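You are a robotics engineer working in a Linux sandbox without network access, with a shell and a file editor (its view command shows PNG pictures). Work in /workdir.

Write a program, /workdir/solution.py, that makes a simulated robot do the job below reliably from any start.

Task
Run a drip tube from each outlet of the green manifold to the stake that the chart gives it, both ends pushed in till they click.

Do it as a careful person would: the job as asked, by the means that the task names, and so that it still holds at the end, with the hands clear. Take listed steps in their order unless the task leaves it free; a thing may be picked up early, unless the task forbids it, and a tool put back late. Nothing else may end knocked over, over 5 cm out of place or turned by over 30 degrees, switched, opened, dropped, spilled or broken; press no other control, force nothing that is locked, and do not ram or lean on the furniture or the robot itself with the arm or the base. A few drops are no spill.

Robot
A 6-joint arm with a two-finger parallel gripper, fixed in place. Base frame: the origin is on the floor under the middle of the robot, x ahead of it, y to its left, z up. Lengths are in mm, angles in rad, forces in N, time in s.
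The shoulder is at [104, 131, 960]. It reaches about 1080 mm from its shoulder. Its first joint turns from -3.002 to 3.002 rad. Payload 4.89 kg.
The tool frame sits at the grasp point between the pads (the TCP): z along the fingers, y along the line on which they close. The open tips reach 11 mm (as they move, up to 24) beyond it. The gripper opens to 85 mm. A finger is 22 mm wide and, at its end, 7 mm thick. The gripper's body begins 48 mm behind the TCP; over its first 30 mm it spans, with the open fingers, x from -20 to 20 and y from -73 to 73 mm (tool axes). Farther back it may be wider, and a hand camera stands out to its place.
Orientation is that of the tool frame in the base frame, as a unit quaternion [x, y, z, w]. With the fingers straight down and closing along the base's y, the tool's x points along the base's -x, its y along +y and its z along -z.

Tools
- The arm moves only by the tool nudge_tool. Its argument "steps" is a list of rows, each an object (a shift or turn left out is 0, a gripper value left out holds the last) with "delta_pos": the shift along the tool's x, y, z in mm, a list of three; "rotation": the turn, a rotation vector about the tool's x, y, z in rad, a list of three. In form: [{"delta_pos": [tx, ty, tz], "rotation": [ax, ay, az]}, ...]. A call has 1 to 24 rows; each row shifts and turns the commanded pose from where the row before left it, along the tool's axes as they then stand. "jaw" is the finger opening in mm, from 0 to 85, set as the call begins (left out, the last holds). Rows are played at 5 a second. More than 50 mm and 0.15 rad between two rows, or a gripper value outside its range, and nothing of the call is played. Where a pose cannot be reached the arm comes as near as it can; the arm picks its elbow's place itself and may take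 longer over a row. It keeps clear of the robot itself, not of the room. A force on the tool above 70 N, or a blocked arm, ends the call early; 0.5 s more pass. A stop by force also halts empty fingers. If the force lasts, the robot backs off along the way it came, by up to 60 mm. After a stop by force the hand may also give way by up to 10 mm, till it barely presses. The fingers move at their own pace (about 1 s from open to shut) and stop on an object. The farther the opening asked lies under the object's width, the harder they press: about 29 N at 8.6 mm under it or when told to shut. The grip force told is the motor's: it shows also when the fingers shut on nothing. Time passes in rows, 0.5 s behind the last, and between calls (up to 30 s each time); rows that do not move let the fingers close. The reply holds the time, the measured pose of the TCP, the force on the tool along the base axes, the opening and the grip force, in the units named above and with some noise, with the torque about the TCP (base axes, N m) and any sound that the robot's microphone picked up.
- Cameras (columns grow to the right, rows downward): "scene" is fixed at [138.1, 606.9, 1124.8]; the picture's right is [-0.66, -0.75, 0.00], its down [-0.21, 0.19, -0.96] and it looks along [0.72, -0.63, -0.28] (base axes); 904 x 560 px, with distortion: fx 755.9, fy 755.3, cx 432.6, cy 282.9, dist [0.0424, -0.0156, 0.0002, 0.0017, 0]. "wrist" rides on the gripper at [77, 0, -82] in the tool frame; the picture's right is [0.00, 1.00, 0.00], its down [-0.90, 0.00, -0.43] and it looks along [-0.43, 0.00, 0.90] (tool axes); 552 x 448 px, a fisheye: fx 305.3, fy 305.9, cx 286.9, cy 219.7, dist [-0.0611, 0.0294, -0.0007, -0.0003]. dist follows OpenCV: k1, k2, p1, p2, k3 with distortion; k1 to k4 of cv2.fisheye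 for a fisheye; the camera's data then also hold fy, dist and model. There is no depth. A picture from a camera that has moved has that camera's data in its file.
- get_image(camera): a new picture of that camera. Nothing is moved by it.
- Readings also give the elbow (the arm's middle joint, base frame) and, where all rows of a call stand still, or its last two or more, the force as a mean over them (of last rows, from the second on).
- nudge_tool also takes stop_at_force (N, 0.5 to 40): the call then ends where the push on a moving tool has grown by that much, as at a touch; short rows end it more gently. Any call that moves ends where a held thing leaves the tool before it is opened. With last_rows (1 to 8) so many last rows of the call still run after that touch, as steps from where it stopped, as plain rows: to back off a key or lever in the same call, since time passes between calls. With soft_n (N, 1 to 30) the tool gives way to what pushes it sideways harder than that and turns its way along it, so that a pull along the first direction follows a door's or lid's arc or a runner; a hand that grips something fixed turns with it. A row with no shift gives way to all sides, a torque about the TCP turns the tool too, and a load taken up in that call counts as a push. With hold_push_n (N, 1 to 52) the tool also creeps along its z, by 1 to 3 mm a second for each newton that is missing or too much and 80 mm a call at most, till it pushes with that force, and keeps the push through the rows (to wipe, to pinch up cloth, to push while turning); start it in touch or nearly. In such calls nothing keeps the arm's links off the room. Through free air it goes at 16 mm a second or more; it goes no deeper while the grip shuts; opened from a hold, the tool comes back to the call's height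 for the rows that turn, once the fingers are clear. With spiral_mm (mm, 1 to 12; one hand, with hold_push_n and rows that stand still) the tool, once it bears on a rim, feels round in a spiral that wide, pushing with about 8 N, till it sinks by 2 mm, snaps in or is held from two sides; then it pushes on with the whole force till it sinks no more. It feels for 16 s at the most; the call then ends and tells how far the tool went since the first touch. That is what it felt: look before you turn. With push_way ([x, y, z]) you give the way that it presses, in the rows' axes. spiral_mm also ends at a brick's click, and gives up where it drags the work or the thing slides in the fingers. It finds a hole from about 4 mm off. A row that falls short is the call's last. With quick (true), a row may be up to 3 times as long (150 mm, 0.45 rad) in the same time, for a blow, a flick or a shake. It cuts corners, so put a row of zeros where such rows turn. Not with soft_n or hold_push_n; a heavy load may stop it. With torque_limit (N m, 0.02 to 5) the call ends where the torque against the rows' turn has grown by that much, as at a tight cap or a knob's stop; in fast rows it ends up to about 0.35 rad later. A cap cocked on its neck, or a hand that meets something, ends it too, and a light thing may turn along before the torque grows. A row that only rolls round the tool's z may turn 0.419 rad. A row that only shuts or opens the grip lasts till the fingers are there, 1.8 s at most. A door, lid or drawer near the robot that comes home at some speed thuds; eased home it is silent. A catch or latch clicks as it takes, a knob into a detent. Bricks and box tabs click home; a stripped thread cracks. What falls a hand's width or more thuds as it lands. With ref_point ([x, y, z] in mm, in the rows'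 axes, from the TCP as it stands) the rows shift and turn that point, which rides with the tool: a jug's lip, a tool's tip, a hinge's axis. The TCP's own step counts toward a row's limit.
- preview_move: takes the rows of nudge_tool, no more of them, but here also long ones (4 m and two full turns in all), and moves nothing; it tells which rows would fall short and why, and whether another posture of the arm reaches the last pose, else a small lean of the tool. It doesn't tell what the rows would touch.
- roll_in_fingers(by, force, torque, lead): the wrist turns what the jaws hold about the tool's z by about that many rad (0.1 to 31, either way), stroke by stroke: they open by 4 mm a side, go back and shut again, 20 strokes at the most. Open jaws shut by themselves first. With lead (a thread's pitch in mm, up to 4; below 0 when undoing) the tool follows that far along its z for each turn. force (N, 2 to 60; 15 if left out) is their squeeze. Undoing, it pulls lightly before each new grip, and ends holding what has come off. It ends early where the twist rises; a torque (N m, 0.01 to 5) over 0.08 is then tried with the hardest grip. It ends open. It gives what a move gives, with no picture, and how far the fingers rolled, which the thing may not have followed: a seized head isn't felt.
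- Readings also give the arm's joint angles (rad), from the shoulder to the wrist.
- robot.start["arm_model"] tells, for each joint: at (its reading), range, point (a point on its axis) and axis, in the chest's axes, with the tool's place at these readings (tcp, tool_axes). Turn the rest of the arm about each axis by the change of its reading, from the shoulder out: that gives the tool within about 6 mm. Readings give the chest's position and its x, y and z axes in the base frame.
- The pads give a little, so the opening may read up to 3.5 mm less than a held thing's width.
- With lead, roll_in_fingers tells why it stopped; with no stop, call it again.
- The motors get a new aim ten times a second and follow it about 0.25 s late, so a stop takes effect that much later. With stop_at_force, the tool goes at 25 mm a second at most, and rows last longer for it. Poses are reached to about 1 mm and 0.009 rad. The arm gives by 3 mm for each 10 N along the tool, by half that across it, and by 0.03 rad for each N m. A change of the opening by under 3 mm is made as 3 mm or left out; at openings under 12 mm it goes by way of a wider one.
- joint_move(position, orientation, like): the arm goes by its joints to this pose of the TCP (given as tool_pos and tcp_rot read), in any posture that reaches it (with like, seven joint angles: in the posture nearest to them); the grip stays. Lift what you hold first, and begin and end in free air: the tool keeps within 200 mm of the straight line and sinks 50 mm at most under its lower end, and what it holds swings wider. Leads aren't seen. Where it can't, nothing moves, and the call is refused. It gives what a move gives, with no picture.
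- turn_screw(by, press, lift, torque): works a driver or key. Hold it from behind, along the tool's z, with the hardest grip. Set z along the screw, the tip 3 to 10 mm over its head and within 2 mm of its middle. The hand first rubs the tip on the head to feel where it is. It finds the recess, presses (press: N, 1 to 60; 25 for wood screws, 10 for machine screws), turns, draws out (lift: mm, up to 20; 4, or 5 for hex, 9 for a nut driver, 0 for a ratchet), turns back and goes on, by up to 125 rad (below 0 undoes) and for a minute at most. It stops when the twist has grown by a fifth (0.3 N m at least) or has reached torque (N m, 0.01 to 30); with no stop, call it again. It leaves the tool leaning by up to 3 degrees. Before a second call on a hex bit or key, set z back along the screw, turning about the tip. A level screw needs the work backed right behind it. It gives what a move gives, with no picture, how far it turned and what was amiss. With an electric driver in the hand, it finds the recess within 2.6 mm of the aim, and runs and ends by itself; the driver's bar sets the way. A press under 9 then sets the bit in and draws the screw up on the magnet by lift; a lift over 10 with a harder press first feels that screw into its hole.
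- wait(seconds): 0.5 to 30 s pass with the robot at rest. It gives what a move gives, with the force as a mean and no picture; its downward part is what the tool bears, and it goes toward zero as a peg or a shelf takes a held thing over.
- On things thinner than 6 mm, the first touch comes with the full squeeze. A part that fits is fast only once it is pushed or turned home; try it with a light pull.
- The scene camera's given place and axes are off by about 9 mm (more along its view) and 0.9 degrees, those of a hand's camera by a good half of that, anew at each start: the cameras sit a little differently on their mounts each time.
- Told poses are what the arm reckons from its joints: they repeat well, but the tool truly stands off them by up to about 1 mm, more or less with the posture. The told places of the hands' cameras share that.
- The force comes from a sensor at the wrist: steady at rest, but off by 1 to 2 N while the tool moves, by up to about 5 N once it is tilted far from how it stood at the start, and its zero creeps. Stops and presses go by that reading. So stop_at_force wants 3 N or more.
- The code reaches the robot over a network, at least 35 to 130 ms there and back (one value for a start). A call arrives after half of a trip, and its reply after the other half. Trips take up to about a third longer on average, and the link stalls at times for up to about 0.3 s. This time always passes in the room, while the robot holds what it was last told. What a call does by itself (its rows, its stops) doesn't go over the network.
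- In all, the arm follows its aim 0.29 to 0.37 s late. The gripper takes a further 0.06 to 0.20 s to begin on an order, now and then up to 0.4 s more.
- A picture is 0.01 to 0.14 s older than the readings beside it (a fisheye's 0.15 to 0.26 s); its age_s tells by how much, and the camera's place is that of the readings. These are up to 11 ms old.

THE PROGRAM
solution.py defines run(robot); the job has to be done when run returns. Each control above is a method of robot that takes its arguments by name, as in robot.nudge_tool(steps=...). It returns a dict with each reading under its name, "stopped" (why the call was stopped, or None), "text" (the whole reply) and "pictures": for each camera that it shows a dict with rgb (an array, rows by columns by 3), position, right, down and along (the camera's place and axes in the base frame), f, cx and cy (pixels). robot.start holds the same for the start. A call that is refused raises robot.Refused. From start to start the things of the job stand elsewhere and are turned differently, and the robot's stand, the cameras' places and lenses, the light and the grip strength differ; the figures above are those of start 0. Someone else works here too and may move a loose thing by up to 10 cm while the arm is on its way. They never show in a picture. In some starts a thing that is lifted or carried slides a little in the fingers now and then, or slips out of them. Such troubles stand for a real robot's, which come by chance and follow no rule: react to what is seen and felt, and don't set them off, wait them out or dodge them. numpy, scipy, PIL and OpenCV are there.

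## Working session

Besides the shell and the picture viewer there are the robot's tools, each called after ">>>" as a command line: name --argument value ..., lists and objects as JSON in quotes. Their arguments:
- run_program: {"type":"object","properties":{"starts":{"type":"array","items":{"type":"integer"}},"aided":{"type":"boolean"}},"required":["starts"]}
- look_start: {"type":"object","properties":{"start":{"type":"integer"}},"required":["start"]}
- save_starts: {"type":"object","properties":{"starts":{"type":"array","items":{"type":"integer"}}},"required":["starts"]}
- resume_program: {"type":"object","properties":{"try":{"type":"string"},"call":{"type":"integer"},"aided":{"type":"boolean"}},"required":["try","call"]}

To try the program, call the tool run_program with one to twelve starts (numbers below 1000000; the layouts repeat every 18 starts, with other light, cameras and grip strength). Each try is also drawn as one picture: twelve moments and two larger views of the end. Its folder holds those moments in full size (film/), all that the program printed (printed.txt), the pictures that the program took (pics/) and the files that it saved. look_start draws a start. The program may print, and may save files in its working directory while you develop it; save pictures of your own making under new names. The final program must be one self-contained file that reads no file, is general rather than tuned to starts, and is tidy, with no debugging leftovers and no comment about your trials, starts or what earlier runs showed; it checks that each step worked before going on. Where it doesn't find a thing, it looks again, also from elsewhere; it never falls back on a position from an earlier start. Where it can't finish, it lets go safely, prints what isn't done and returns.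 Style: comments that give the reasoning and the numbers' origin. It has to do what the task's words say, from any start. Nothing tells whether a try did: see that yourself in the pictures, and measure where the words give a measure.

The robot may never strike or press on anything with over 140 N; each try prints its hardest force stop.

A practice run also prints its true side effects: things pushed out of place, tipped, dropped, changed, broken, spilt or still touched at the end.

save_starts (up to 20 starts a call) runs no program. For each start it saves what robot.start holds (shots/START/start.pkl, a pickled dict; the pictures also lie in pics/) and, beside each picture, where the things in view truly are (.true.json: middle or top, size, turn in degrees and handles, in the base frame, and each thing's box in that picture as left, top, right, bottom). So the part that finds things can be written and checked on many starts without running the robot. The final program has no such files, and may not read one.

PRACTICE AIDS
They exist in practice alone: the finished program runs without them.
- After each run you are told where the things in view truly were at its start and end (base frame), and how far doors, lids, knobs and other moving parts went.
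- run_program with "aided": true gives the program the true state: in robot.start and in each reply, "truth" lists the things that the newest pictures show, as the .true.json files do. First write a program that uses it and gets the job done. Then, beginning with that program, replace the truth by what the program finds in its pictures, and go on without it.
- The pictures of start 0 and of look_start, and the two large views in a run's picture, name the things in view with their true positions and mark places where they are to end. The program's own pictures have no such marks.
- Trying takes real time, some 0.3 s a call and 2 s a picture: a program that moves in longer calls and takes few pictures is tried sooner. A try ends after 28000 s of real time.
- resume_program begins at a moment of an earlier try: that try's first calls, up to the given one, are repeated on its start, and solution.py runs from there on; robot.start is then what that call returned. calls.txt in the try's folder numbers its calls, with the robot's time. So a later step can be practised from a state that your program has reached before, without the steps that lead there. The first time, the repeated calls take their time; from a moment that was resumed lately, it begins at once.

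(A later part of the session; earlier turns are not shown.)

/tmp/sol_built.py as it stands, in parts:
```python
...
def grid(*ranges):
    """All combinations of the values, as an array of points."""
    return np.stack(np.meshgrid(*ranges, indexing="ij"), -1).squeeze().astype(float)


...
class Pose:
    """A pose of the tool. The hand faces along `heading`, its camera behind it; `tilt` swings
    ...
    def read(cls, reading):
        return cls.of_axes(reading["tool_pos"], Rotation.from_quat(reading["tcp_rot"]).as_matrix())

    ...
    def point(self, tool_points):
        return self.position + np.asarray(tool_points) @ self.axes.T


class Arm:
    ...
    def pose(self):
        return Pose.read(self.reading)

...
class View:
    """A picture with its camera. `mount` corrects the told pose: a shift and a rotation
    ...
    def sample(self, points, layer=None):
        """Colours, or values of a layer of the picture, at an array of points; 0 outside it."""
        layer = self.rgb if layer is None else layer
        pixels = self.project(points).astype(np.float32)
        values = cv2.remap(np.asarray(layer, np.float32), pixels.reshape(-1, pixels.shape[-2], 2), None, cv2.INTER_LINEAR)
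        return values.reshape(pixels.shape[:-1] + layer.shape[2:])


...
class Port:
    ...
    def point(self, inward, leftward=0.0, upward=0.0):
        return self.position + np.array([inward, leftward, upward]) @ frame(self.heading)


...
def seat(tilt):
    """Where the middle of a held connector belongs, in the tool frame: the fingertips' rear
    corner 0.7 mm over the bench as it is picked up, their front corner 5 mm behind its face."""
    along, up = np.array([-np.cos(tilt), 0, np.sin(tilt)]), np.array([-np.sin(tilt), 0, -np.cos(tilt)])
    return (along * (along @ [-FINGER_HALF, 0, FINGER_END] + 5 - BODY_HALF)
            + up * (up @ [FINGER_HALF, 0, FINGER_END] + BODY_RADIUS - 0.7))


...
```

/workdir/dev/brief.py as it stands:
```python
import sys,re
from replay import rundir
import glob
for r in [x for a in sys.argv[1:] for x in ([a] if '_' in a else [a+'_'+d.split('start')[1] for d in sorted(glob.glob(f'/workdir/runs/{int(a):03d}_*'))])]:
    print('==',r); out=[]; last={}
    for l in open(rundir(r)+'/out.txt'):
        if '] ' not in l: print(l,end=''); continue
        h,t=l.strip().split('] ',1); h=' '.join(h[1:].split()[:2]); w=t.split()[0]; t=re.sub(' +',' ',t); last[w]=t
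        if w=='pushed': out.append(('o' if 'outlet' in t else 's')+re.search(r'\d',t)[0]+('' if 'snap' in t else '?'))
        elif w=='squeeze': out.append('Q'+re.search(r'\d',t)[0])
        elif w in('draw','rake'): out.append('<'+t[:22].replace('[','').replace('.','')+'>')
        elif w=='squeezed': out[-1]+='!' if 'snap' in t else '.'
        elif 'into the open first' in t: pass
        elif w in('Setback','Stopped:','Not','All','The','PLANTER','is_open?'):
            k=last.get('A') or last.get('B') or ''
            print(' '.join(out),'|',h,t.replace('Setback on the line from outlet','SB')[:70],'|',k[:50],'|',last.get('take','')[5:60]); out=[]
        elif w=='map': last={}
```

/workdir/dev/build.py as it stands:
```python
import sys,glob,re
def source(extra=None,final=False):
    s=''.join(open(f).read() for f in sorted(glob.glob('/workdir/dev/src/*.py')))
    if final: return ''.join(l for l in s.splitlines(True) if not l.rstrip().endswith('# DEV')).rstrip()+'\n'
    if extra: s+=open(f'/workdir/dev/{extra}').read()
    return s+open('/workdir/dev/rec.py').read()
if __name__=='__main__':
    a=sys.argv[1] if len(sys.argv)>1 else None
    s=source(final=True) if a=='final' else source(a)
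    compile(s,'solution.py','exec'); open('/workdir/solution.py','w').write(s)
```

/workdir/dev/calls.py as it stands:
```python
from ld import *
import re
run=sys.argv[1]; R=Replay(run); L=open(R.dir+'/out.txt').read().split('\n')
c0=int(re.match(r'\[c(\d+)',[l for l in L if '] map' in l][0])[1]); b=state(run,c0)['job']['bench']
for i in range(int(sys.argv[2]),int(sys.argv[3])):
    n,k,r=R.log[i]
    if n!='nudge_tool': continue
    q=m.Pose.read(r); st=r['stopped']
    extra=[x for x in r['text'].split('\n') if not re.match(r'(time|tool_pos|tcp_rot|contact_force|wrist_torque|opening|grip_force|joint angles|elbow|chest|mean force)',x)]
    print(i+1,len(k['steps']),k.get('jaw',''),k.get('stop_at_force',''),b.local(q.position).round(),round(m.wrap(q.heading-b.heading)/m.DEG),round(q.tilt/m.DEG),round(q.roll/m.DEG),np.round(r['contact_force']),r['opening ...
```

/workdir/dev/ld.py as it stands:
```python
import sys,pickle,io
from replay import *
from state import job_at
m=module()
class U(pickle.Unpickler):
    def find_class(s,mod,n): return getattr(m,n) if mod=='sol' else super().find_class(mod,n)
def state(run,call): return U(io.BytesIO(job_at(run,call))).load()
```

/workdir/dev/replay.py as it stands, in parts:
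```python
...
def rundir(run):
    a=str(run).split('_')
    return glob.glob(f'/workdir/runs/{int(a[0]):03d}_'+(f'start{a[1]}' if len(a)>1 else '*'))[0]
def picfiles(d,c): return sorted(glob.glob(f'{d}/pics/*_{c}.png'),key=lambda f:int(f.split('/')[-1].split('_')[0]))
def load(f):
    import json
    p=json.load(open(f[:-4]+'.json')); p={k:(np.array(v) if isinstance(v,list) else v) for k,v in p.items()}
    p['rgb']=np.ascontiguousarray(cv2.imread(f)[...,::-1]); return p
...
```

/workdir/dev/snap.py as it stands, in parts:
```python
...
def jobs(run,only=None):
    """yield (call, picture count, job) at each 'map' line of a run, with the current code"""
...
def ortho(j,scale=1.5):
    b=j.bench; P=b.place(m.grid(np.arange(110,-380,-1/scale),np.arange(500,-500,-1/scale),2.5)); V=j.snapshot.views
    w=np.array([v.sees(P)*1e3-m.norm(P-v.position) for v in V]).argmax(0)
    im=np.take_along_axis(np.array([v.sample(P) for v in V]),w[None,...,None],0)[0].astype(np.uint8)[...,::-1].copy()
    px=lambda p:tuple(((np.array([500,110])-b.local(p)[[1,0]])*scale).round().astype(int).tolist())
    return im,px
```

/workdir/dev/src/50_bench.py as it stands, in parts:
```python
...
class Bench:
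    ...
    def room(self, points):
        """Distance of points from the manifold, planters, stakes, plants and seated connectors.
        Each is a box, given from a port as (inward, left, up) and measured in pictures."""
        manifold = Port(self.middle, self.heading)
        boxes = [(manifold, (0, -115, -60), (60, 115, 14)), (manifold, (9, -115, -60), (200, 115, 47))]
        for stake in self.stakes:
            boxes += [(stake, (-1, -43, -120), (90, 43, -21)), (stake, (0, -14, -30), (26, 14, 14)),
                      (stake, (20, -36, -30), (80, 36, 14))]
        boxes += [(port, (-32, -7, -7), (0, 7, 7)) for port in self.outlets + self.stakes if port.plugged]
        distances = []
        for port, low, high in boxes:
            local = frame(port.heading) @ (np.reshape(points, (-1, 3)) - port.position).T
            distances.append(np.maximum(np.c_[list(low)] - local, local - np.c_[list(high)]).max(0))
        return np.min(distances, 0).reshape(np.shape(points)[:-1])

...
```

View /tmp/o.png

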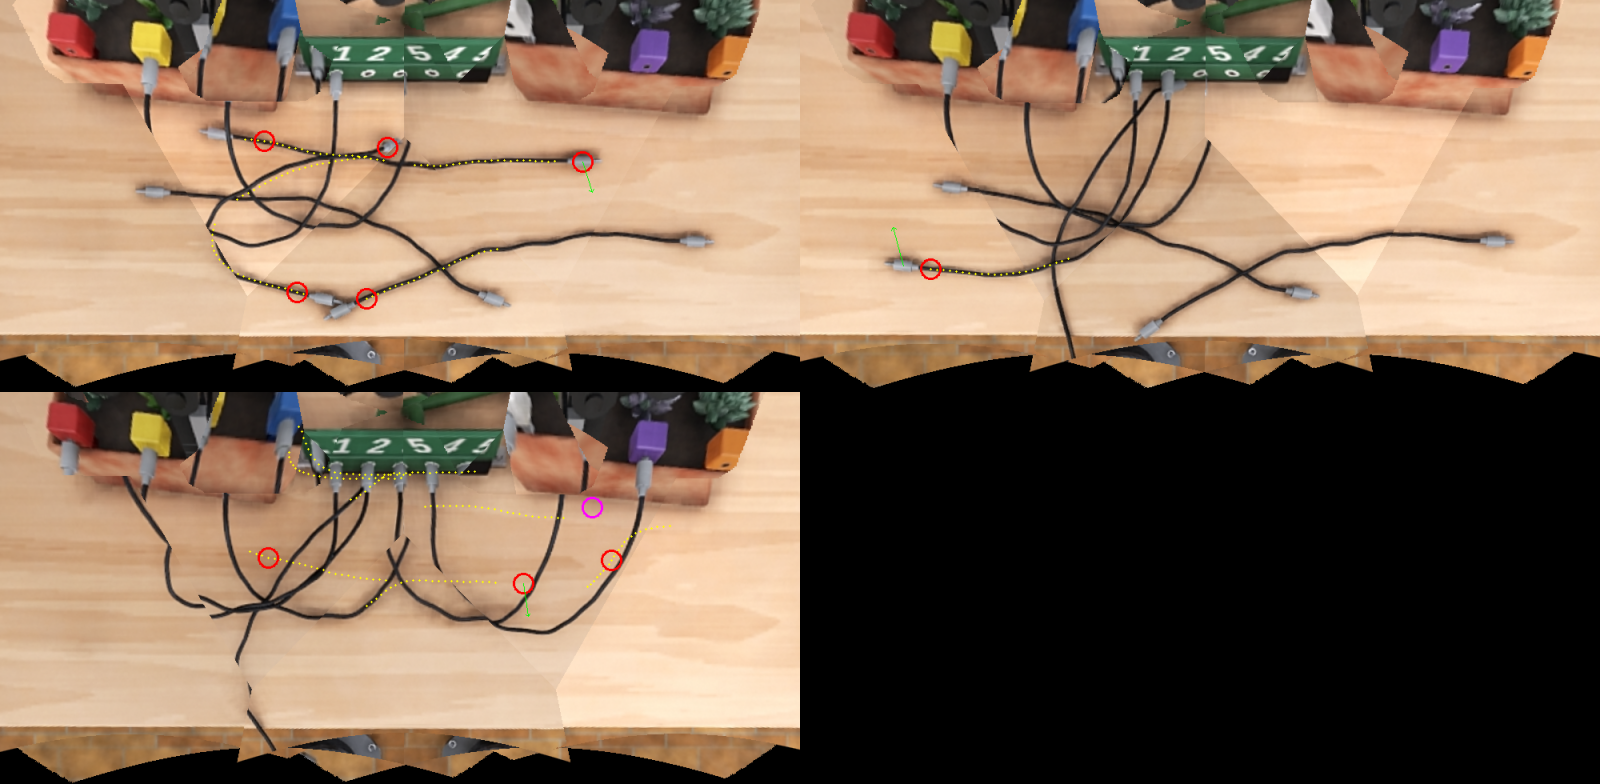

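```bash
cd /workdir/dev && cat > t_land.py <<'E'
import sys,re,glob
for a in sys.argv[1:]:
  for d in sorted(glob.glob(f'/workdir/runs/{int(a):03d}_*')):
    land=None;k=0
    for l in open(d+'/out.txt'):
        if '] A [' in l: A=re.sub(r'[ .]+',' ',l.split('] A ')[1].split('wait')[0])
        if '] take' in l: tk=re.search(r'tilt.*roll \S+',l)[0]
        if '] lift' in l: k+=1; lf=l.split('] lift ')[1].split('[')[0]
        if '] landing' in l: land=[round(float(x)) for x in l.split('[')[2].split(']')[0].split()]
        if '] B ' in l and land:
            v=re.findall(r'-?\d+\.?\d*',l.split('] B ')[1]); 
            if 'None' in l: print(d[-11:],l[:12],'None'); continue
            e=[round(float(v[i]))-land[i] for i in range(2)]; s=1 if land[1]>0 else -1
            if abs(e[0])>45 or abs(e[1])>55: print(d[-11:],l[:10],'scene',k,'A',A,tk,lf,'land',land[:2],'err',e[0],s*e[1],'h',v[2],v[3])
            else: print('.',end='')
            land=None
E
python3 t_land.py 33 34; grep -l "out of reach" /workdir/runs/03[34]*/calls.txt; head -c 600 /workdir/runs/034_start13/calls.txt; python3 - <<'E'
from ld import *
for d in sorted(glob.glob('/workdir/runs/03[34]*')):
    s,log=pickle.load(open(d+'/log.pkl','rb'))
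    print(d[-11:],sum(any('reach' in x for x in r) for n,k,r in log),end='; ')
E
```

```text
..................................034_start21 [c310 p83  scene 4 A [-102 14 6 ] [-99 241 14 ] -190 0  tilt 4 roll 0 True 12.8  land [-158, 384] err 58 -121 h 6. 34
...........034_start30 [c276 p74  scene 3 A [-87 233 6 ] [ -62 -225 6 ] 34 0  tilt 14 roll 0 True 12.8  land [-188, 384] err 89 -120 h 11. 37
.....034_start35 [c269 p74  scene 3 A [ -84 -244 6 ] [ -7 197 6 ] 58 0  tilt 4 roll 0 True 12.8  land [-189, 384] err -44 -61 h 11. 75
.../034_start4 [c89 p32 1 scene 1 A [-52 310 6 ] [-126 -127 6 ] 80 0  tilt 4 roll 0 True 12.9  land [-159, 312] err -134 -147 h 6. -120
/034_start4 [c321 p94 78 None
/034_start4 [c331 p99 81 None
..../034_start4 [c710 p188 scene 6 A [-271 381 6 ] [-34 88 6 ] 60 4  tilt 4 roll 0 True 12.9  land [-189, -420] err 23 -71 h 6. -49
......1 4.0 s nudge_tool
2 4.0 s get_image
3 6.8 s nudge_tool
4 6.9 s get_image
5 10.1 s nudge_tool
6 10.2 s get_image
7 14.0 s nudge_tool
8 14.1 s get_image
9 17.2 s nudge_tool
10 17.3 s get_image
11 20.5 s nudge_tool
12 20.6 s get_image
13 24.4 s nudge_tool
14 24.5 s get_image
15 27.7 s nudge_tool
16 27.8 s get_image
17 29.2 s nudge_tool
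18 32.4 s nudge_tool
19 32.5 s get_image
20 35.2 s nudge_tool
21 35.3 s get_image
22 38.7 s nudge_tool
23 38.8 s get_image
24 41.7 s nudge_tool
25 41.8 s get_image
26 46.6 s nudge_tool
27 46.7 s get_image
28 49.5 s nudge_tool
29 49.5 s get_image
30 52.9 s nudge_to/033_start0 0; 033_start13 0; /033_start4 0; /033_start5 0; /034_start0 0; 034_start13 161; 034_start21 0; 034_start28 0; 034_start30 0; 034_start35 0; /034_start4 0; /034_start9 0; 
```

```bash
cd /workdir/dev && cat > t_pairpic.py <<'E'
# RUN:mapcall:sceneindex ... -> scene picture after the lift beside the next overhead mosaic
from snap import *
rows=[]
for arg in sys.argv[1:]:
    run,call,k=arg.split(':'); 
    sc=cv2.imread(picfiles(rundir(run),'scene')[int(k)])
    for c,p,j in jobs(run,lambda k,c,j:c==int(call)):
        im,px=ortho(j,0.8)
        for x in j.snapshot.loose: cv2.circle(im,px(x.position),10,(0,0,255),1)
        rows.append(np.hstack([cv2.resize(sc,(633,392),interpolation=cv2.INTER_AREA),im]))
cv2.imwrite('/tmp/o.png',np.vstack(rows))
E
python3 t_pairpic.py 34_4:89:1 34_13:295:3 34_21:310:4 34_30:276:3 | tail -3
```

```text
(no output)
```

View /tmp/o.png

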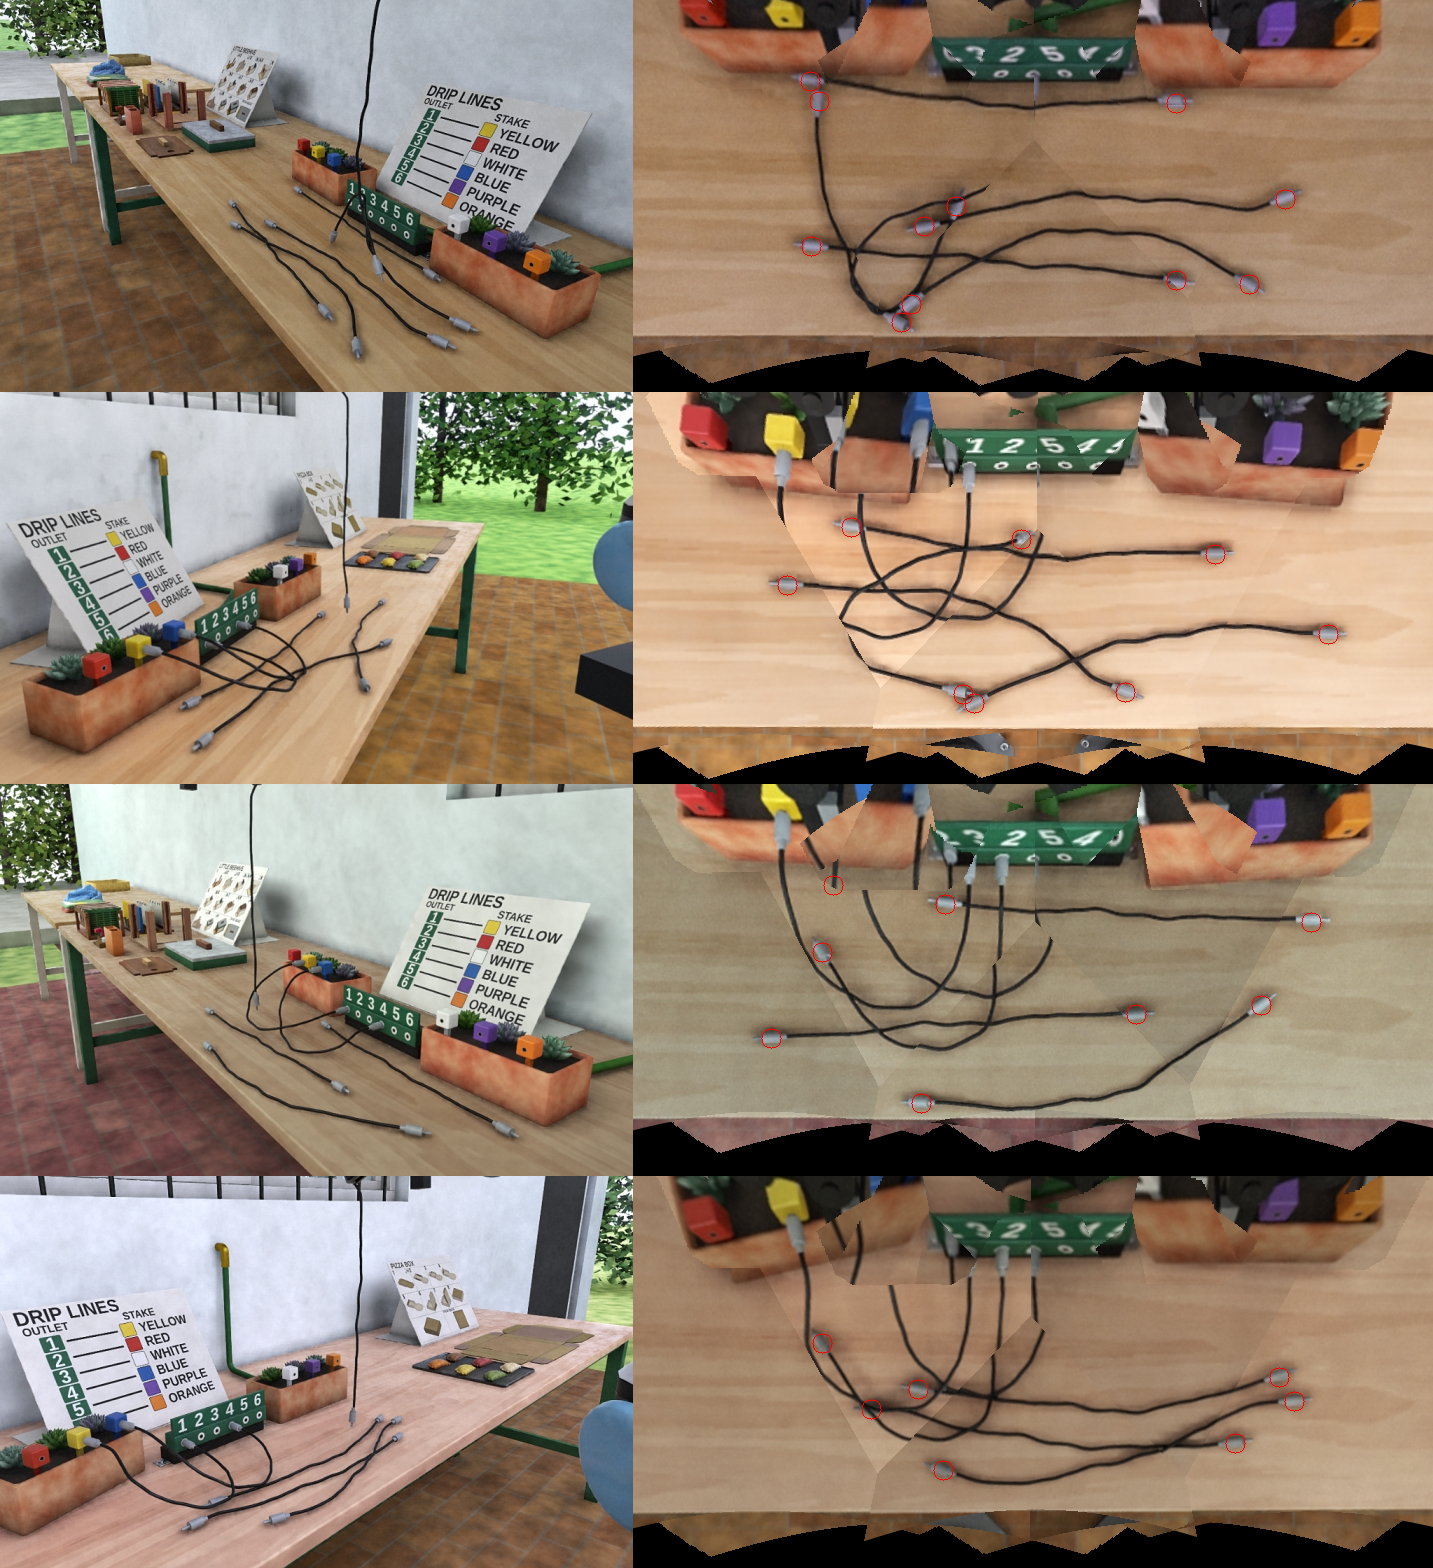

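```bash
cd /workdir/dev && cat > t_collar.py <<'E'
from ld import *
import re,cv2
from scipy import ndimage
data=[]
for d in sorted(glob.glob('/workdir/runs/03[3-9]*')):
    run=d.split('/')[-1].replace('start','').lstrip('0'); L=open(d+'/out.txt').read().split('\n')
    try: c0=int(re.match(r'\[c(\d+)',[l for l in L if '] map' in l][0])[1]); mount=state(run,c0)['mount']
    except Exception as e: print(run,e); continue
    start,log=pickle.load(open(d+'/log.pkl','rb')); files=picfiles(d,'wrist')
    n=0; idx={}
    for i,(nm,k,r) in enumerate(log):
        if 'wrist' in r['pictures']: n+=1; idx[i+1]=n
    for l in L:
        w=l.split('] ')[-1].split()[:1] if '] ' not in l else l.split('] ',1)[1].split()[:1]
        if w and w[0] in('take','before','pushed'):
            c=int(re.match(r'\[c(\d+)',l)[1]); pose=m.Pose.read(log[c-2][2]); op=log[c-2][2]['opening']
            if w[0]=='take':
                tilt=int(re.search(r'tilt (\S+)',l)[1])*m.DEG; mid=m.seat(tilt)+np.array(l.split('[')[2].split(']')[0].split(),float); axis=np.array([-np.cos(tilt),0,np.sin(tilt)])
            if not 11<op<14.5: continue
            v=m.View(load(files[idx[c]]),mount)
            P=mid+m.grid(m.COLLAR_END+np.arange(-14,14,.25),np.arange(-6,6.1,.25))@np.array([axis,[0,1,0]])-[0,0,2.5]
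            data.append((run,c,w[0],round(tilt/m.DEG),v.sample(pose.point(P))))
pickle.dump(data,open('/tmp/collar.pkl','wb')); print(len(data))
E
python3 t_collar.py 2>&1 | tail -3; cat > t_collar2.py <<'E'
import pickle,numpy as np,cv2
from scipy import ndimage
D=pickle.load(open('/tmp/collar.pkl','rb')); al=np.arange(-14,14,.25); res=[]
for run,c,w,t,im in D:
    old=al[16:88][ndimage.gaussian_filter1d(im[16:88,14:35].max(2).min(1),2,order=1).argmax()]
    b=im[...,2]
    col=ndimage.uniform_filter(b,(12,13)); s=(col[12:]-col[:-12])/(col[12:]+col[:-12]+20); s=s[10:-14,16:33]
    fine=ndimage.gaussian_filter1d(ndimage.uniform_filter1d(b,13,1),2,0,order=1)[6:-6][10:-14,16:33]
    i,j=np.unravel_index((np.maximum(s,0)*fine).argmax(),s.shape)
    res.append((old,al[16+i],(j-8)/4,s[i,j]))
res=np.array(res)
for w in('take','before','pushed'):
    k=[d[2]==w for d in D]; print(w,sum(k)); print(np.percentile(res[k],[0,2,10,50,90,98,100],axis=0).T.round(2))
odd=[i for i,r in enumerate(res) if abs(r[0]+.4)>1.3 or abs(r[1]+.4)>1.3 or r[3]<.35][:36]+[0,1,2]
T=[]
for i in odd:
    im=cv2.resize(D[i][4].astype(np.uint8)[::-1,:,::-1],None,fx=2.4,fy=2.4)
    for v,col,x in((res[i,0],(0,0,255),0),(res[i,1],(0,255,0),95)): y=int((14-v)*4*2.4); cv2.line(im,(x,y),(x+22,y),col,2)
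    cv2.putText(im,f'{D[i][0]} {D[i][1]}',(2,12),0,.42,(255,255,255)); cv2.putText(im,f'{D[i][2]} {D[i][3]} {res[i,3]:.2f}',(2,26),0,.42,(255,255,255)); T.append(im)
while len(T)%13: T.append(T[0]*0)
cv2.imwrite('/tmp/o.png',np.vstack([np.hstack(T[i:i+13]) for i in range(0,len(T),13)]))
E
python3 t_collar2.py
```

```text
448
take 166
[[-7.25 -5.42 -3.   -0.5   0.25  0.75  5.75]
 [-7.5  -5.42 -3.12 -0.5   0.25  0.85  2.25]
 [-1.   -0.5  -0.25  0.25  0.75  1.    2.  ]
 [ 0.14  0.35  0.43  0.49  0.57  0.62  0.65]]
before 143
[[-6.5  -3.12 -1.95 -0.5   0.25  0.79  2.5 ]
 [-6.75 -3.37 -2.   -0.5   0.25  0.54  2.5 ]
 [-0.5  -0.29  0.    0.25  0.5   0.75  1.  ]
 [ 0.45  0.48  0.56  0.59  0.63  0.63  0.65]]
pushed 139
[[-7.75 -3.   -1.3  -0.25  0.25  0.75  3.25]
 [-7.25 -3.   -1.5  -0.25  0.25  0.75  3.  ]
 [-0.5  -0.31 -0.25  0.25  0.5   0.75  1.  ]
 [ 0.45  0.5   0.56  0.6   0.64  0.65  0.66]]
```

View /tmp/o.png

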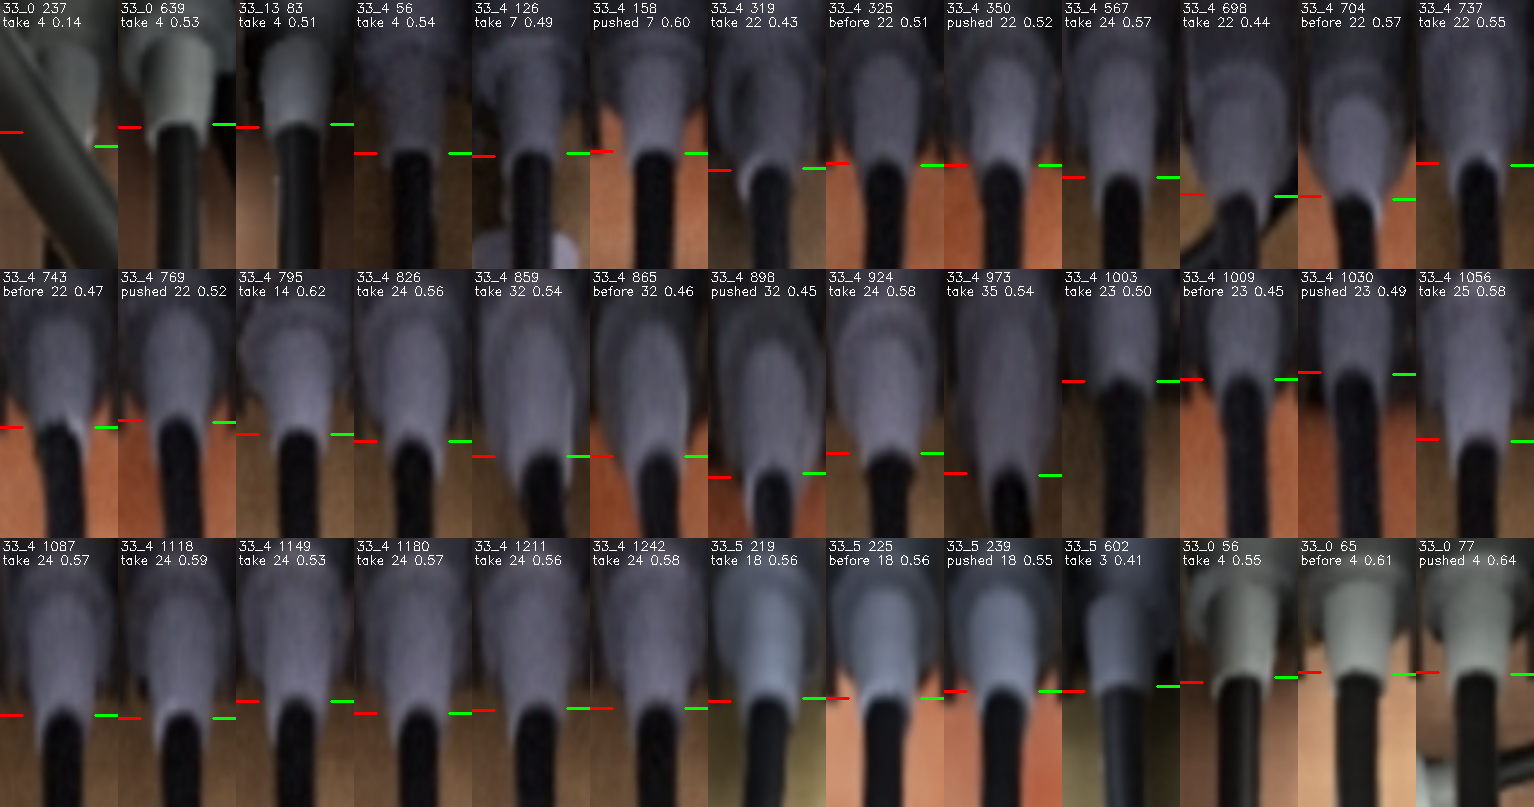

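```bash
cd /workdir/dev && cat > t_collar2.py <<'E'
import pickle,numpy as np,cv2
from scipy import ndimage
D=pickle.load(open('/tmp/collar.pkl','rb')); al=np.arange(-14,14,.25); res=[]
for run,c,w,t,im in D:
    old=al[16:88][ndimage.gaussian_filter1d(im[16:88,14:35].max(2).min(1),2,order=1).argmax()]
    p=np.log(im[16:88,20:29,2].mean(1)+10); e=ndimage.gaussian_filter1d(p,3,order=1)*3*2.507
    res.append((old,al[16+e.argmax()],np.exp(e.max())))
res=np.array(res); print(np.percentile(res[:,2],[0,1,2,5,50,100]).round(2))
dd=[]
for i,d in enumerate(D):
    if d[2]=='take': k=i
    else:
        s=res[k,:2]-res[i,:2]; dd.append(s[1])
        if abs(s).max()>1.2: print(d[:4],s,res[k].round(2),res[i].round(2))
print(np.percentile(dd,[2,10,50,90,98])); print([(d[:4],r.round(2)) for d,r in zip(D,res) if r[2]<1.9])
E
python3 t_collar2.py
```

```text
[1.34 2.11 2.29 2.5  3.81 5.4 ]
('33_0', 246, 'before', 4) [ 1. -3.] [ 0.25 -4.    1.36] [-0.75 -1.    4.22]
('33_0', 257, 'pushed', 4) [ 1.25 -2.75] [ 0.25 -4.    1.36] [-1.   -1.25  4.74]
('33_4', 769, 'pushed', 22) [-1.25 -1.25] [-3.   -3.25  3.22] [-1.75 -2.    2.94]
('33_4', 898, 'pushed', 32) [2.25 1.25] [-5.5  -6.25  2.1 ] [-7.75 -7.5   2.36]
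('34_0', 331, 'before', 4) [0.75 1.25] [-0.5  -0.25  2.5 ] [-1.25 -1.5   4.23]
('34_13', 280, 'before', 14) [4.   4.25] [0.25 0.25 3.08] [-3.75 -4.    3.72]
('34_21', 250, 'before', 4) [-5.   -5.25] [-5.5  -5.75  1.34] [-0.5  -0.5   5.08]
('34_28', 107, 'before', 4) [8.75 0.75] [ 5.75 -2.5   2.96] [-3.   -3.25  4.13]
('34_28', 534, 'pushed', 4) [0.75 1.25] [-0.5  -0.25  2.14] [-1.25 -1.5   4.78]
('34_30', 739, 'before', 4) [-1.5 -1. ] [-0.5  -0.25  3.16] [1.   0.75 3.83]
('34_35', 306, 'pushed', 4) [-1.25 -1.  ] [-2.5  -2.5   3.32] [-1.25 -1.5   3.48]
('34_9', 65, 'before', 4) [1.25 1.75] [0.   0.25 2.85] [-1.25 -1.5   3.83]
('34_9', 207, 'pushed', 3) [-1.25 -0.75] [-1.   -0.75  3.39] [0.25 0.   3.51]
('34_9', 240, 'before', 5) [1.25 1.25] [-0.75 -0.75  2.5 ] [-2.   -2.    3.69]
('34_9', 361, 'before', 5) [0.5  1.25] [-1.   -0.5   2.48] [-1.5  -1.75  3.72]
('34_9', 403, 'before', 5) [1.   1.25] [-2.   -1.75  2.37] [-3.  -3.   3.9]
('34_9', 420, 'pushed', 5) [1.  1.5] [-2.   -1.75  2.37] [-3.   -3.25  3.92]
('34_9', 584, 'before', 4) [1.   1.25] [-0.5  -0.25  2.71] [-1.5  -1.5   3.47]
[-0.845 -0.5    0.     0.75   1.25 ]
[(('33_0', 237, 'take', 4), array([ 0.25, -4.  ,  1.36])), (('34_21', 241, 'take', 4), array([-5.5 , -5.75,  1.34])), (('34_4', 129, 'take', 7), array([0.75, 1.25, 1.82]))]
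```

```bash
cd /workdir/dev && python3 - <<'E'
s=open('t_collar2.py').read()
s=s.replace("p=np.log(im[16:88,20:29,2].mean(1)+10); e=ndimage.gaussian_filter1d(p,3,order=1)*3*2.507","p=im[16:88,20:29,2].mean(1); e=ndimage.gaussian_filter1d(p,2,order=1)").replace("np.exp(e.max())","e.max()/p[e.argmax()]").replace("r[2]<1.9","r[2]<.13")
open('t_collar2.py','w').write(s)
E
python3 t_collar2.py; python3 brief.py 34_4 34_21 34_28 34_30 | cut -c1-230
```

```text
[0.05 0.12 0.14 0.16 0.21 0.4 ]
('33_0', 246, 'before', 4) [ 1. -3.] [ 0.25 -3.75  0.05] [-0.75 -0.75  0.24]
('33_0', 257, 'pushed', 4) [ 1.25 -2.75] [ 0.25 -3.75  0.05] [-1.   -1.    0.26]
('33_4', 769, 'pushed', 22) [-1.25 -1.25] [-3.   -3.    0.19] [-1.75 -1.75  0.18]
('33_4', 898, 'pushed', 32) [2.25 1.5 ] [-5.5  -5.75  0.11] [-7.75 -7.25  0.14]
('34_13', 280, 'before', 14) [4.   4.25] [0.25 0.5  0.22] [-3.75 -3.75  0.18]
('34_21', 250, 'before', 4) [-5. -5.] [-5.5  -5.5   0.06] [-0.5  -0.5   0.31]
('34_28', 107, 'before', 4) [8.75 0.75] [ 5.75 -2.25  0.17] [-3.   -3.    0.24]
('34_28', 534, 'pushed', 4) [0.75 1.25] [-0.5   0.    0.13] [-1.25 -1.25  0.25]
('34_30', 739, 'before', 4) [-1.5  -1.25] [-0.5  -0.25  0.25] [1.   1.   0.21]
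('34_35', 306, 'pushed', 4) [-1.25 -1.  ] [-2.5  -2.25  0.22] [-1.25 -1.25  0.22]
('34_9', 65, 'before', 4) [1.25 1.75] [0.   0.5  0.18] [-1.25 -1.25  0.23]
('34_9', 207, 'pushed', 3) [-1.25 -0.75] [-1.   -0.5   0.22] [0.25 0.25 0.21]
('34_9', 240, 'before', 5) [1.25 1.25] [-0.75 -0.5   0.17] [-2.   -1.75  0.19]
('34_9', 403, 'before', 5) [1.   1.25] [-2.   -1.5   0.16] [-3.   -2.75  0.21]
('34_9', 420, 'pushed', 5) [1.  1.5] [-2.   -1.5   0.16] [-3.   -3.    0.22]
('34_9', 584, 'before', 4) [1.   1.25] [-0.5   0.    0.16] [-1.5  -1.25  0.21]
[-0.845 -0.5    0.     0.75   1.25 ]
[(('33_0', 237, 'take', 4), array([ 0.25, -3.75,  0.05])), (('33_4', 859, 'take', 32), array([-5.5 , -5.75,  0.11])), (('33_4', 865, 'before', 32), array([-5.5, -5.5,  0.1])), (('33_5', 307, 'take', 26), array([0.  , 0.5 , 0.12])), (('34_21', 241, 'take', 4), array([-5.5 , -5.5 ,  0.06])), (('34_4', 129, 'take', 7), array([0.75, 1.5 , 0.11]))]
== 34_4
o4 <draw 39 155 -175 247> s4 <draw 13 51 -116 122> <draw 19 75 -177 163> <rake 7  -1 141 2] > <draw 0 0 -31 283 6> o1 | c331 p99 SB 1: the tube's loose end is not in sight. | B None [ 4.31 347.12 843.15] | 
s1 o2 s2 o3 s3? o5 s5? o6 s6? Q3! Q5! | c811 p216 is_open? the stake of line 3 |  | 
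 | c813 p217 is_open? the stake of line 5 |  | 
Q6! | c842 p226 is_open? the stake of line 3 |  | 
 | c844 p227 is_open? the stake of line 5 |  | 
 | c846 p228 is_open? the stake of line 6 |  | 
 | c846 p228 All lines are run, and every end has clicked. |  | 
== 34_21
o4 s4 o1 s1? | c250 p68 SB 2: the connector has slid in the fingers. | A [-82. 251. 6.] [ -64. -207. 6.] 68 0 wait 1 [1,  | True 12.8 [ 0.43 -0. 3.41] tilt 4 roll -10 collar -24.5
o2 <draw 99 171 -216 150> | c349 p94 SB 2: the fingers did not get hold of one thing alone. | B (array([-92., 248., 13.]), -13) [ 3.68 19.02 523 | False 0.0 [-0.94 -0. 0.54] tilt 37 roll 0 collar -26.0
 | c373 p102 SB 2: the fingers did not get hold of one thing alone. | B (array([-95., 248., 12.]), -12) [ 3.31 17.83 510 | False 0.0 [-1.2 -0. 1.6] tilt 27 roll 0 collar -26.5
<draw 179 75 -173 256> s2 o3 s3? o5 s5 <draw 0 0  -62 -348 > o6 s6? Q1! Q3! Q6! | c839 p221 All lines are run, and every end has clicked. |  | 
== 34_28
o4 | c107 p37 SB 4: the connector has slid in the fingers. | B (array([-218., 302., 6.]), 81) [ 4.8 17.33 19.23 | False 12.8 [ 0.75 -0. 0.03] tilt 4 roll 0 collar -13.25
s4 o1 s1 | c274 p77 SB 2: the tube is caught. | A [-124. 145. 6.] [-275. -259. 6.] 112 0 wait 4 [2 | True 12.8 [0.66 0. 1.46] tilt 14 roll 0 collar -18.5
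o2 s2 o3 s3 <draw 19 75  -37 -175> o5 s5 o6 s6? Q6! | c722 p182 All lines are run, and every end has clicked. |  | 
== 34_30
o4 s4 o1 s1? o2 <draw 47 187 -193 129> <draw 176 0 -78 279 > | c315 p85 SB 2: the fingers did not get hold of one thing alone. | B (array([-78., 279., 6.]), 28) [ 5.83 65.14 342.6 | False 0.0 [-0.44 -0. 0.64] tilt 24 roll 0 collar
<draw 223 91 -142 229> <draw 29 115 -214 234> <draw 63 155 -212 218> <draw 79 59 -159 264> s2 o3 s3? o5 s5? o6 s6 Q1! Q3! Q5! | c846 p220 All lines are run, and every end has clicked. |  | 
```

```bash
cd /workdir/dev && grep -E '^\[c(32[01]|33[01]|34[0-3]|7[6-9].|8[0-4].) ' /workdir/runs/034_start4/out.txt | grep -v ' log ' | cut -c1-330; cat moved.py | head -20; python3 calls.py 34_21 340 350 0 | cut -c1-90;  python3 calls.py 34_30 306 316 0 | cut -c1-90; grep -E '^\[c(34.|37[0-3]|36.) ' /workdir/runs/034_start21/out.txt | grep inspect; cat > /tmp/m.py <<'E'
import sys; sys.path.insert(0,'/workdir/dev')
from replay import *
T=[]
for a in sys.argv[3:]:
    run,ps=a.split(':')
    for p in ps.split(','):
        cam='scene' if p[0]=='s' else 'wrist'; im=cv2.imread(picfiles(rundir(run),cam)[int(p.lstrip('s'))]); s=float(sys.argv[2])
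        im=cv2.resize(im,(int(552*s),int(448*s)),interpolation=cv2.INTER_AREA); cv2.putText(im,f'{run}:{p}',(4,16),0,.5,(0,255,255)); T.append(im)
n=int(sys.argv[1])
while len(T)%n: T.append(T[0]*0)
cv2.imwrite('/tmp/o.png',np.vstack([np.hstack(T[i:i+n]) for i in range(0,len(T),n)]))
E
cp /tmp/m.py mm.py; python3 mm.py 3 0.9 34_21:93,94,102 34_30:84,85 34_4:91
```

```text
[c321 p94 781s] map snap [(-187, 133, 6, 109, 0.96), (-135, -315, 6, -63, 0.96), (-195, 419, 6, 76, 0.95), (-49, 103, 6, 71, 0.95), (-240, -177, 6, -95, 0.94), (-259, 159, 6, 111, 0.94), (-235, -282, 6, -112, 0.94), (-295, 266, 6, 118, 0.93), (-241, 170, 6, 90, 0.93), (-8, 89, 44, -7, 0.76)]
[c321 p94 781s] B None [  3.18 338.71 803.49]
[c331 p99 811s] B None [  4.31 347.12 843.15]
[c331 p99 811s] Setback on the line from outlet 1: the tube's loose end is not in sight.
[c341 p104 849s] map snap [(-187, 133, 6, 109, 0.96), (-135, -315, 6, -63, 0.96), (-50, 103, 6, 70, 0.95), (-195, 419, 6, 76, 0.95), (-240, -177, 6, -95, 0.95), (-259, 159, 6, 110, 0.94), (-236, -282, 6, -111, 0.93), (-295, 266, 6, 117, 0.93), (-241, 171, 6, 90, 0.92)]
[c341 p104 849s] B (array([-195.,  419.,    6.]), 76) [  3.07 344.72 813.58]
[c765 p200 1818s]   felt 5.300000000000001 [ 1.43 -2.02 -0.26]
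[c768 p201 1827s]   squeezed 48.3 49.3 snap [ 0.27 -0.41 -4.28]
[c782 p207 1849s] map snap [(-22, -243, 6, 153, 0.73)]
[c784 p208 1857s] squeeze the stake of line 5 [-25.87  -5.02   0.  ] 3.0 0.97 lean -8
[c792 p208 1873s]   felt 6.700000000000001 [-0.78 -1.58  0.05]
[c795 p209 1882s]   squeezed 48.6 51.7 snap [-0.02 -0.33 -4.68]
[c809 p215 1904s] map snap [(-8, 90, 44, -1, 0.77), (-16, -266, 6, 153, 0.67)]
[c811 p216 1912s] is_open? the stake of line 3
[c813 p217 1914s] is_open? the stake of line 5
[c815 p218 1919s] squeeze the stake of line 6 [-22.36  -9.34   0.  ] 5.7 0.97 lean -8
[c823 p218 1935s]   felt 6.700000000000001 [ 0.67 -1.36 -0.02]
[c826 p219 1944s]   squeezed 48.6 50.6 snap [-0.1  -0.14 -4.92]
[c840 p225 1966s] map snap []
[c842 p226 1975s] is_open? the stake of line 3
[c844 p227 1977s] is_open? the stake of line 5
[c846 p228 1980s] is_open? the stake of line 6
[c846 p228 1980s] All lines are run, and every end has clicked.
import sys,re,numpy as np
from replay import rundir
for r in sys.argv[1:]:
    prev=None; k=''; out=[]
    for l in open(rundir(r)+'/out.txt'):
        t=l.split('] ',1)[-1]
        if t[:2] in('A ','B '): k=t[0]
        if t.startswith('Setback') or t.startswith('Trying'): k=k.lower()
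        if t.startswith('map'):
            M=np.array([e[:2] for e in eval(t[t.index('['):]) if e[2]<40 and e[4]>.79 or e[2]==6]).reshape(-1,2)
            if prev is not None and len(prev) and len(M):
                d=np.linalg.norm(M[:,None]-prev,axis=-1).min(1); out.append(k+str(sorted(int(x) for x in d if x>12)).replace(' ',''))
            prev=M
    print(r,' '.join(out[:14]))
341 9 22.0  [-77. 183. 181.] -13 0 0 [ 1.  1. -0.] 22.4 [0.  0.8 0.  1.1 1.8 1.6 0.2] 
343 2 22.0  [-94. 248. 166.] -14 0 0 [ 1. -0.  0.] 22.4 [0.1 0.8 0.  1.1 1.9 1.6 0.4] 
344 4   [-95. 249.  93.] -14 0 0 [0. 0. 0.] 22.4 [0.1 0.8 0.  1.2 2.  1.6 0.4] 
345 10  6 [-95. 249.  47.] -14 0 0 [-0.  0. -0.] 22.4 [0.1 0.9 0.  1.2 2.1 1.6 0.4] 
346 13  4 [-94. 249.  36.] -14 0 0 [0. 0. 0.] 22.4 [0.1 0.9 0.  1.2 2.1 1.6 0.4] 
347 1   [-94. 249.  38.] -14 0 0 [ 0.  0. -0.] 22.4 [0.1 0.9 0.  1.2 2.1 1.6 0.4] 
348 3 0  [-95. 249.  39.] -14 0 0 [-0.  0.  2.] 0.0 [0.1 0.9 0.  1.2 2.1 1.6 0.4] 
350 3 22.0  [-95. 249.  39.] -14 0 0 [0. 0. 0.] 22.0 [0.1 0.9 0.  1.2 2.1 1.6 0.4] 
307 9 22.0  [-23. 241. 176.] 28 0 0 [ 1. -0. -0.] 21.6 [ 0.1  0.9  0.   0.9  1.8  1.6 -0.3
309 2 22.0  [-94. 271. 166.] 30 7 0 [ 1. -1. -1.] 21.6 [ 0.2  0.7  0.   1.3  2.1  1.5 -0.3
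310 5   [-90. 273.  84.] 30 7 0 [ 1.  1. -1.] 21.6 [ 0.2  0.8  0.   1.4  2.3  1.5 -0.3] 
311 10  6 [-86. 276.  39.] 30 7 0 [ 0. -0.  0.] 21.6 [ 0.2  0.9  0.   1.4  2.3  1.5 -0.3] 
312 13  4 [-85. 276.  28.] 30 7 0 [0. 0. 0.] 21.6 [ 0.2  0.9  0.   1.4  2.3  1.5 -0.3] 
313 1   [-85. 276.  30.] 30 7 0 [ 0. -0. -1.] 21.6 [ 0.2  0.9  0.   1.4  2.3  1.5 -0.3] 
314 3 0  [-85. 276.  30.] 30 7 0 [ 1. -1.  0.] 0.0 [ 0.2  0.9  0.   1.4  2.3  1.5 -0.3] 
316 3 22.0  [-85. 276.  30.] 30 7 0 [ 0. -0. -1.] 22.0 [ 0.2  0.9  0.   1.4  2.3  1.5 -0.3
[c342 p93 814s] inspect [-92.06 247.99  12.63] -36.9 0.96 [-0.03  0.08 -0.07]
[c366 p101 864s] inspect [-95.24 247.32  11.61] -31.7 0.97 [ 0.17 -0.33 -0.23]
```

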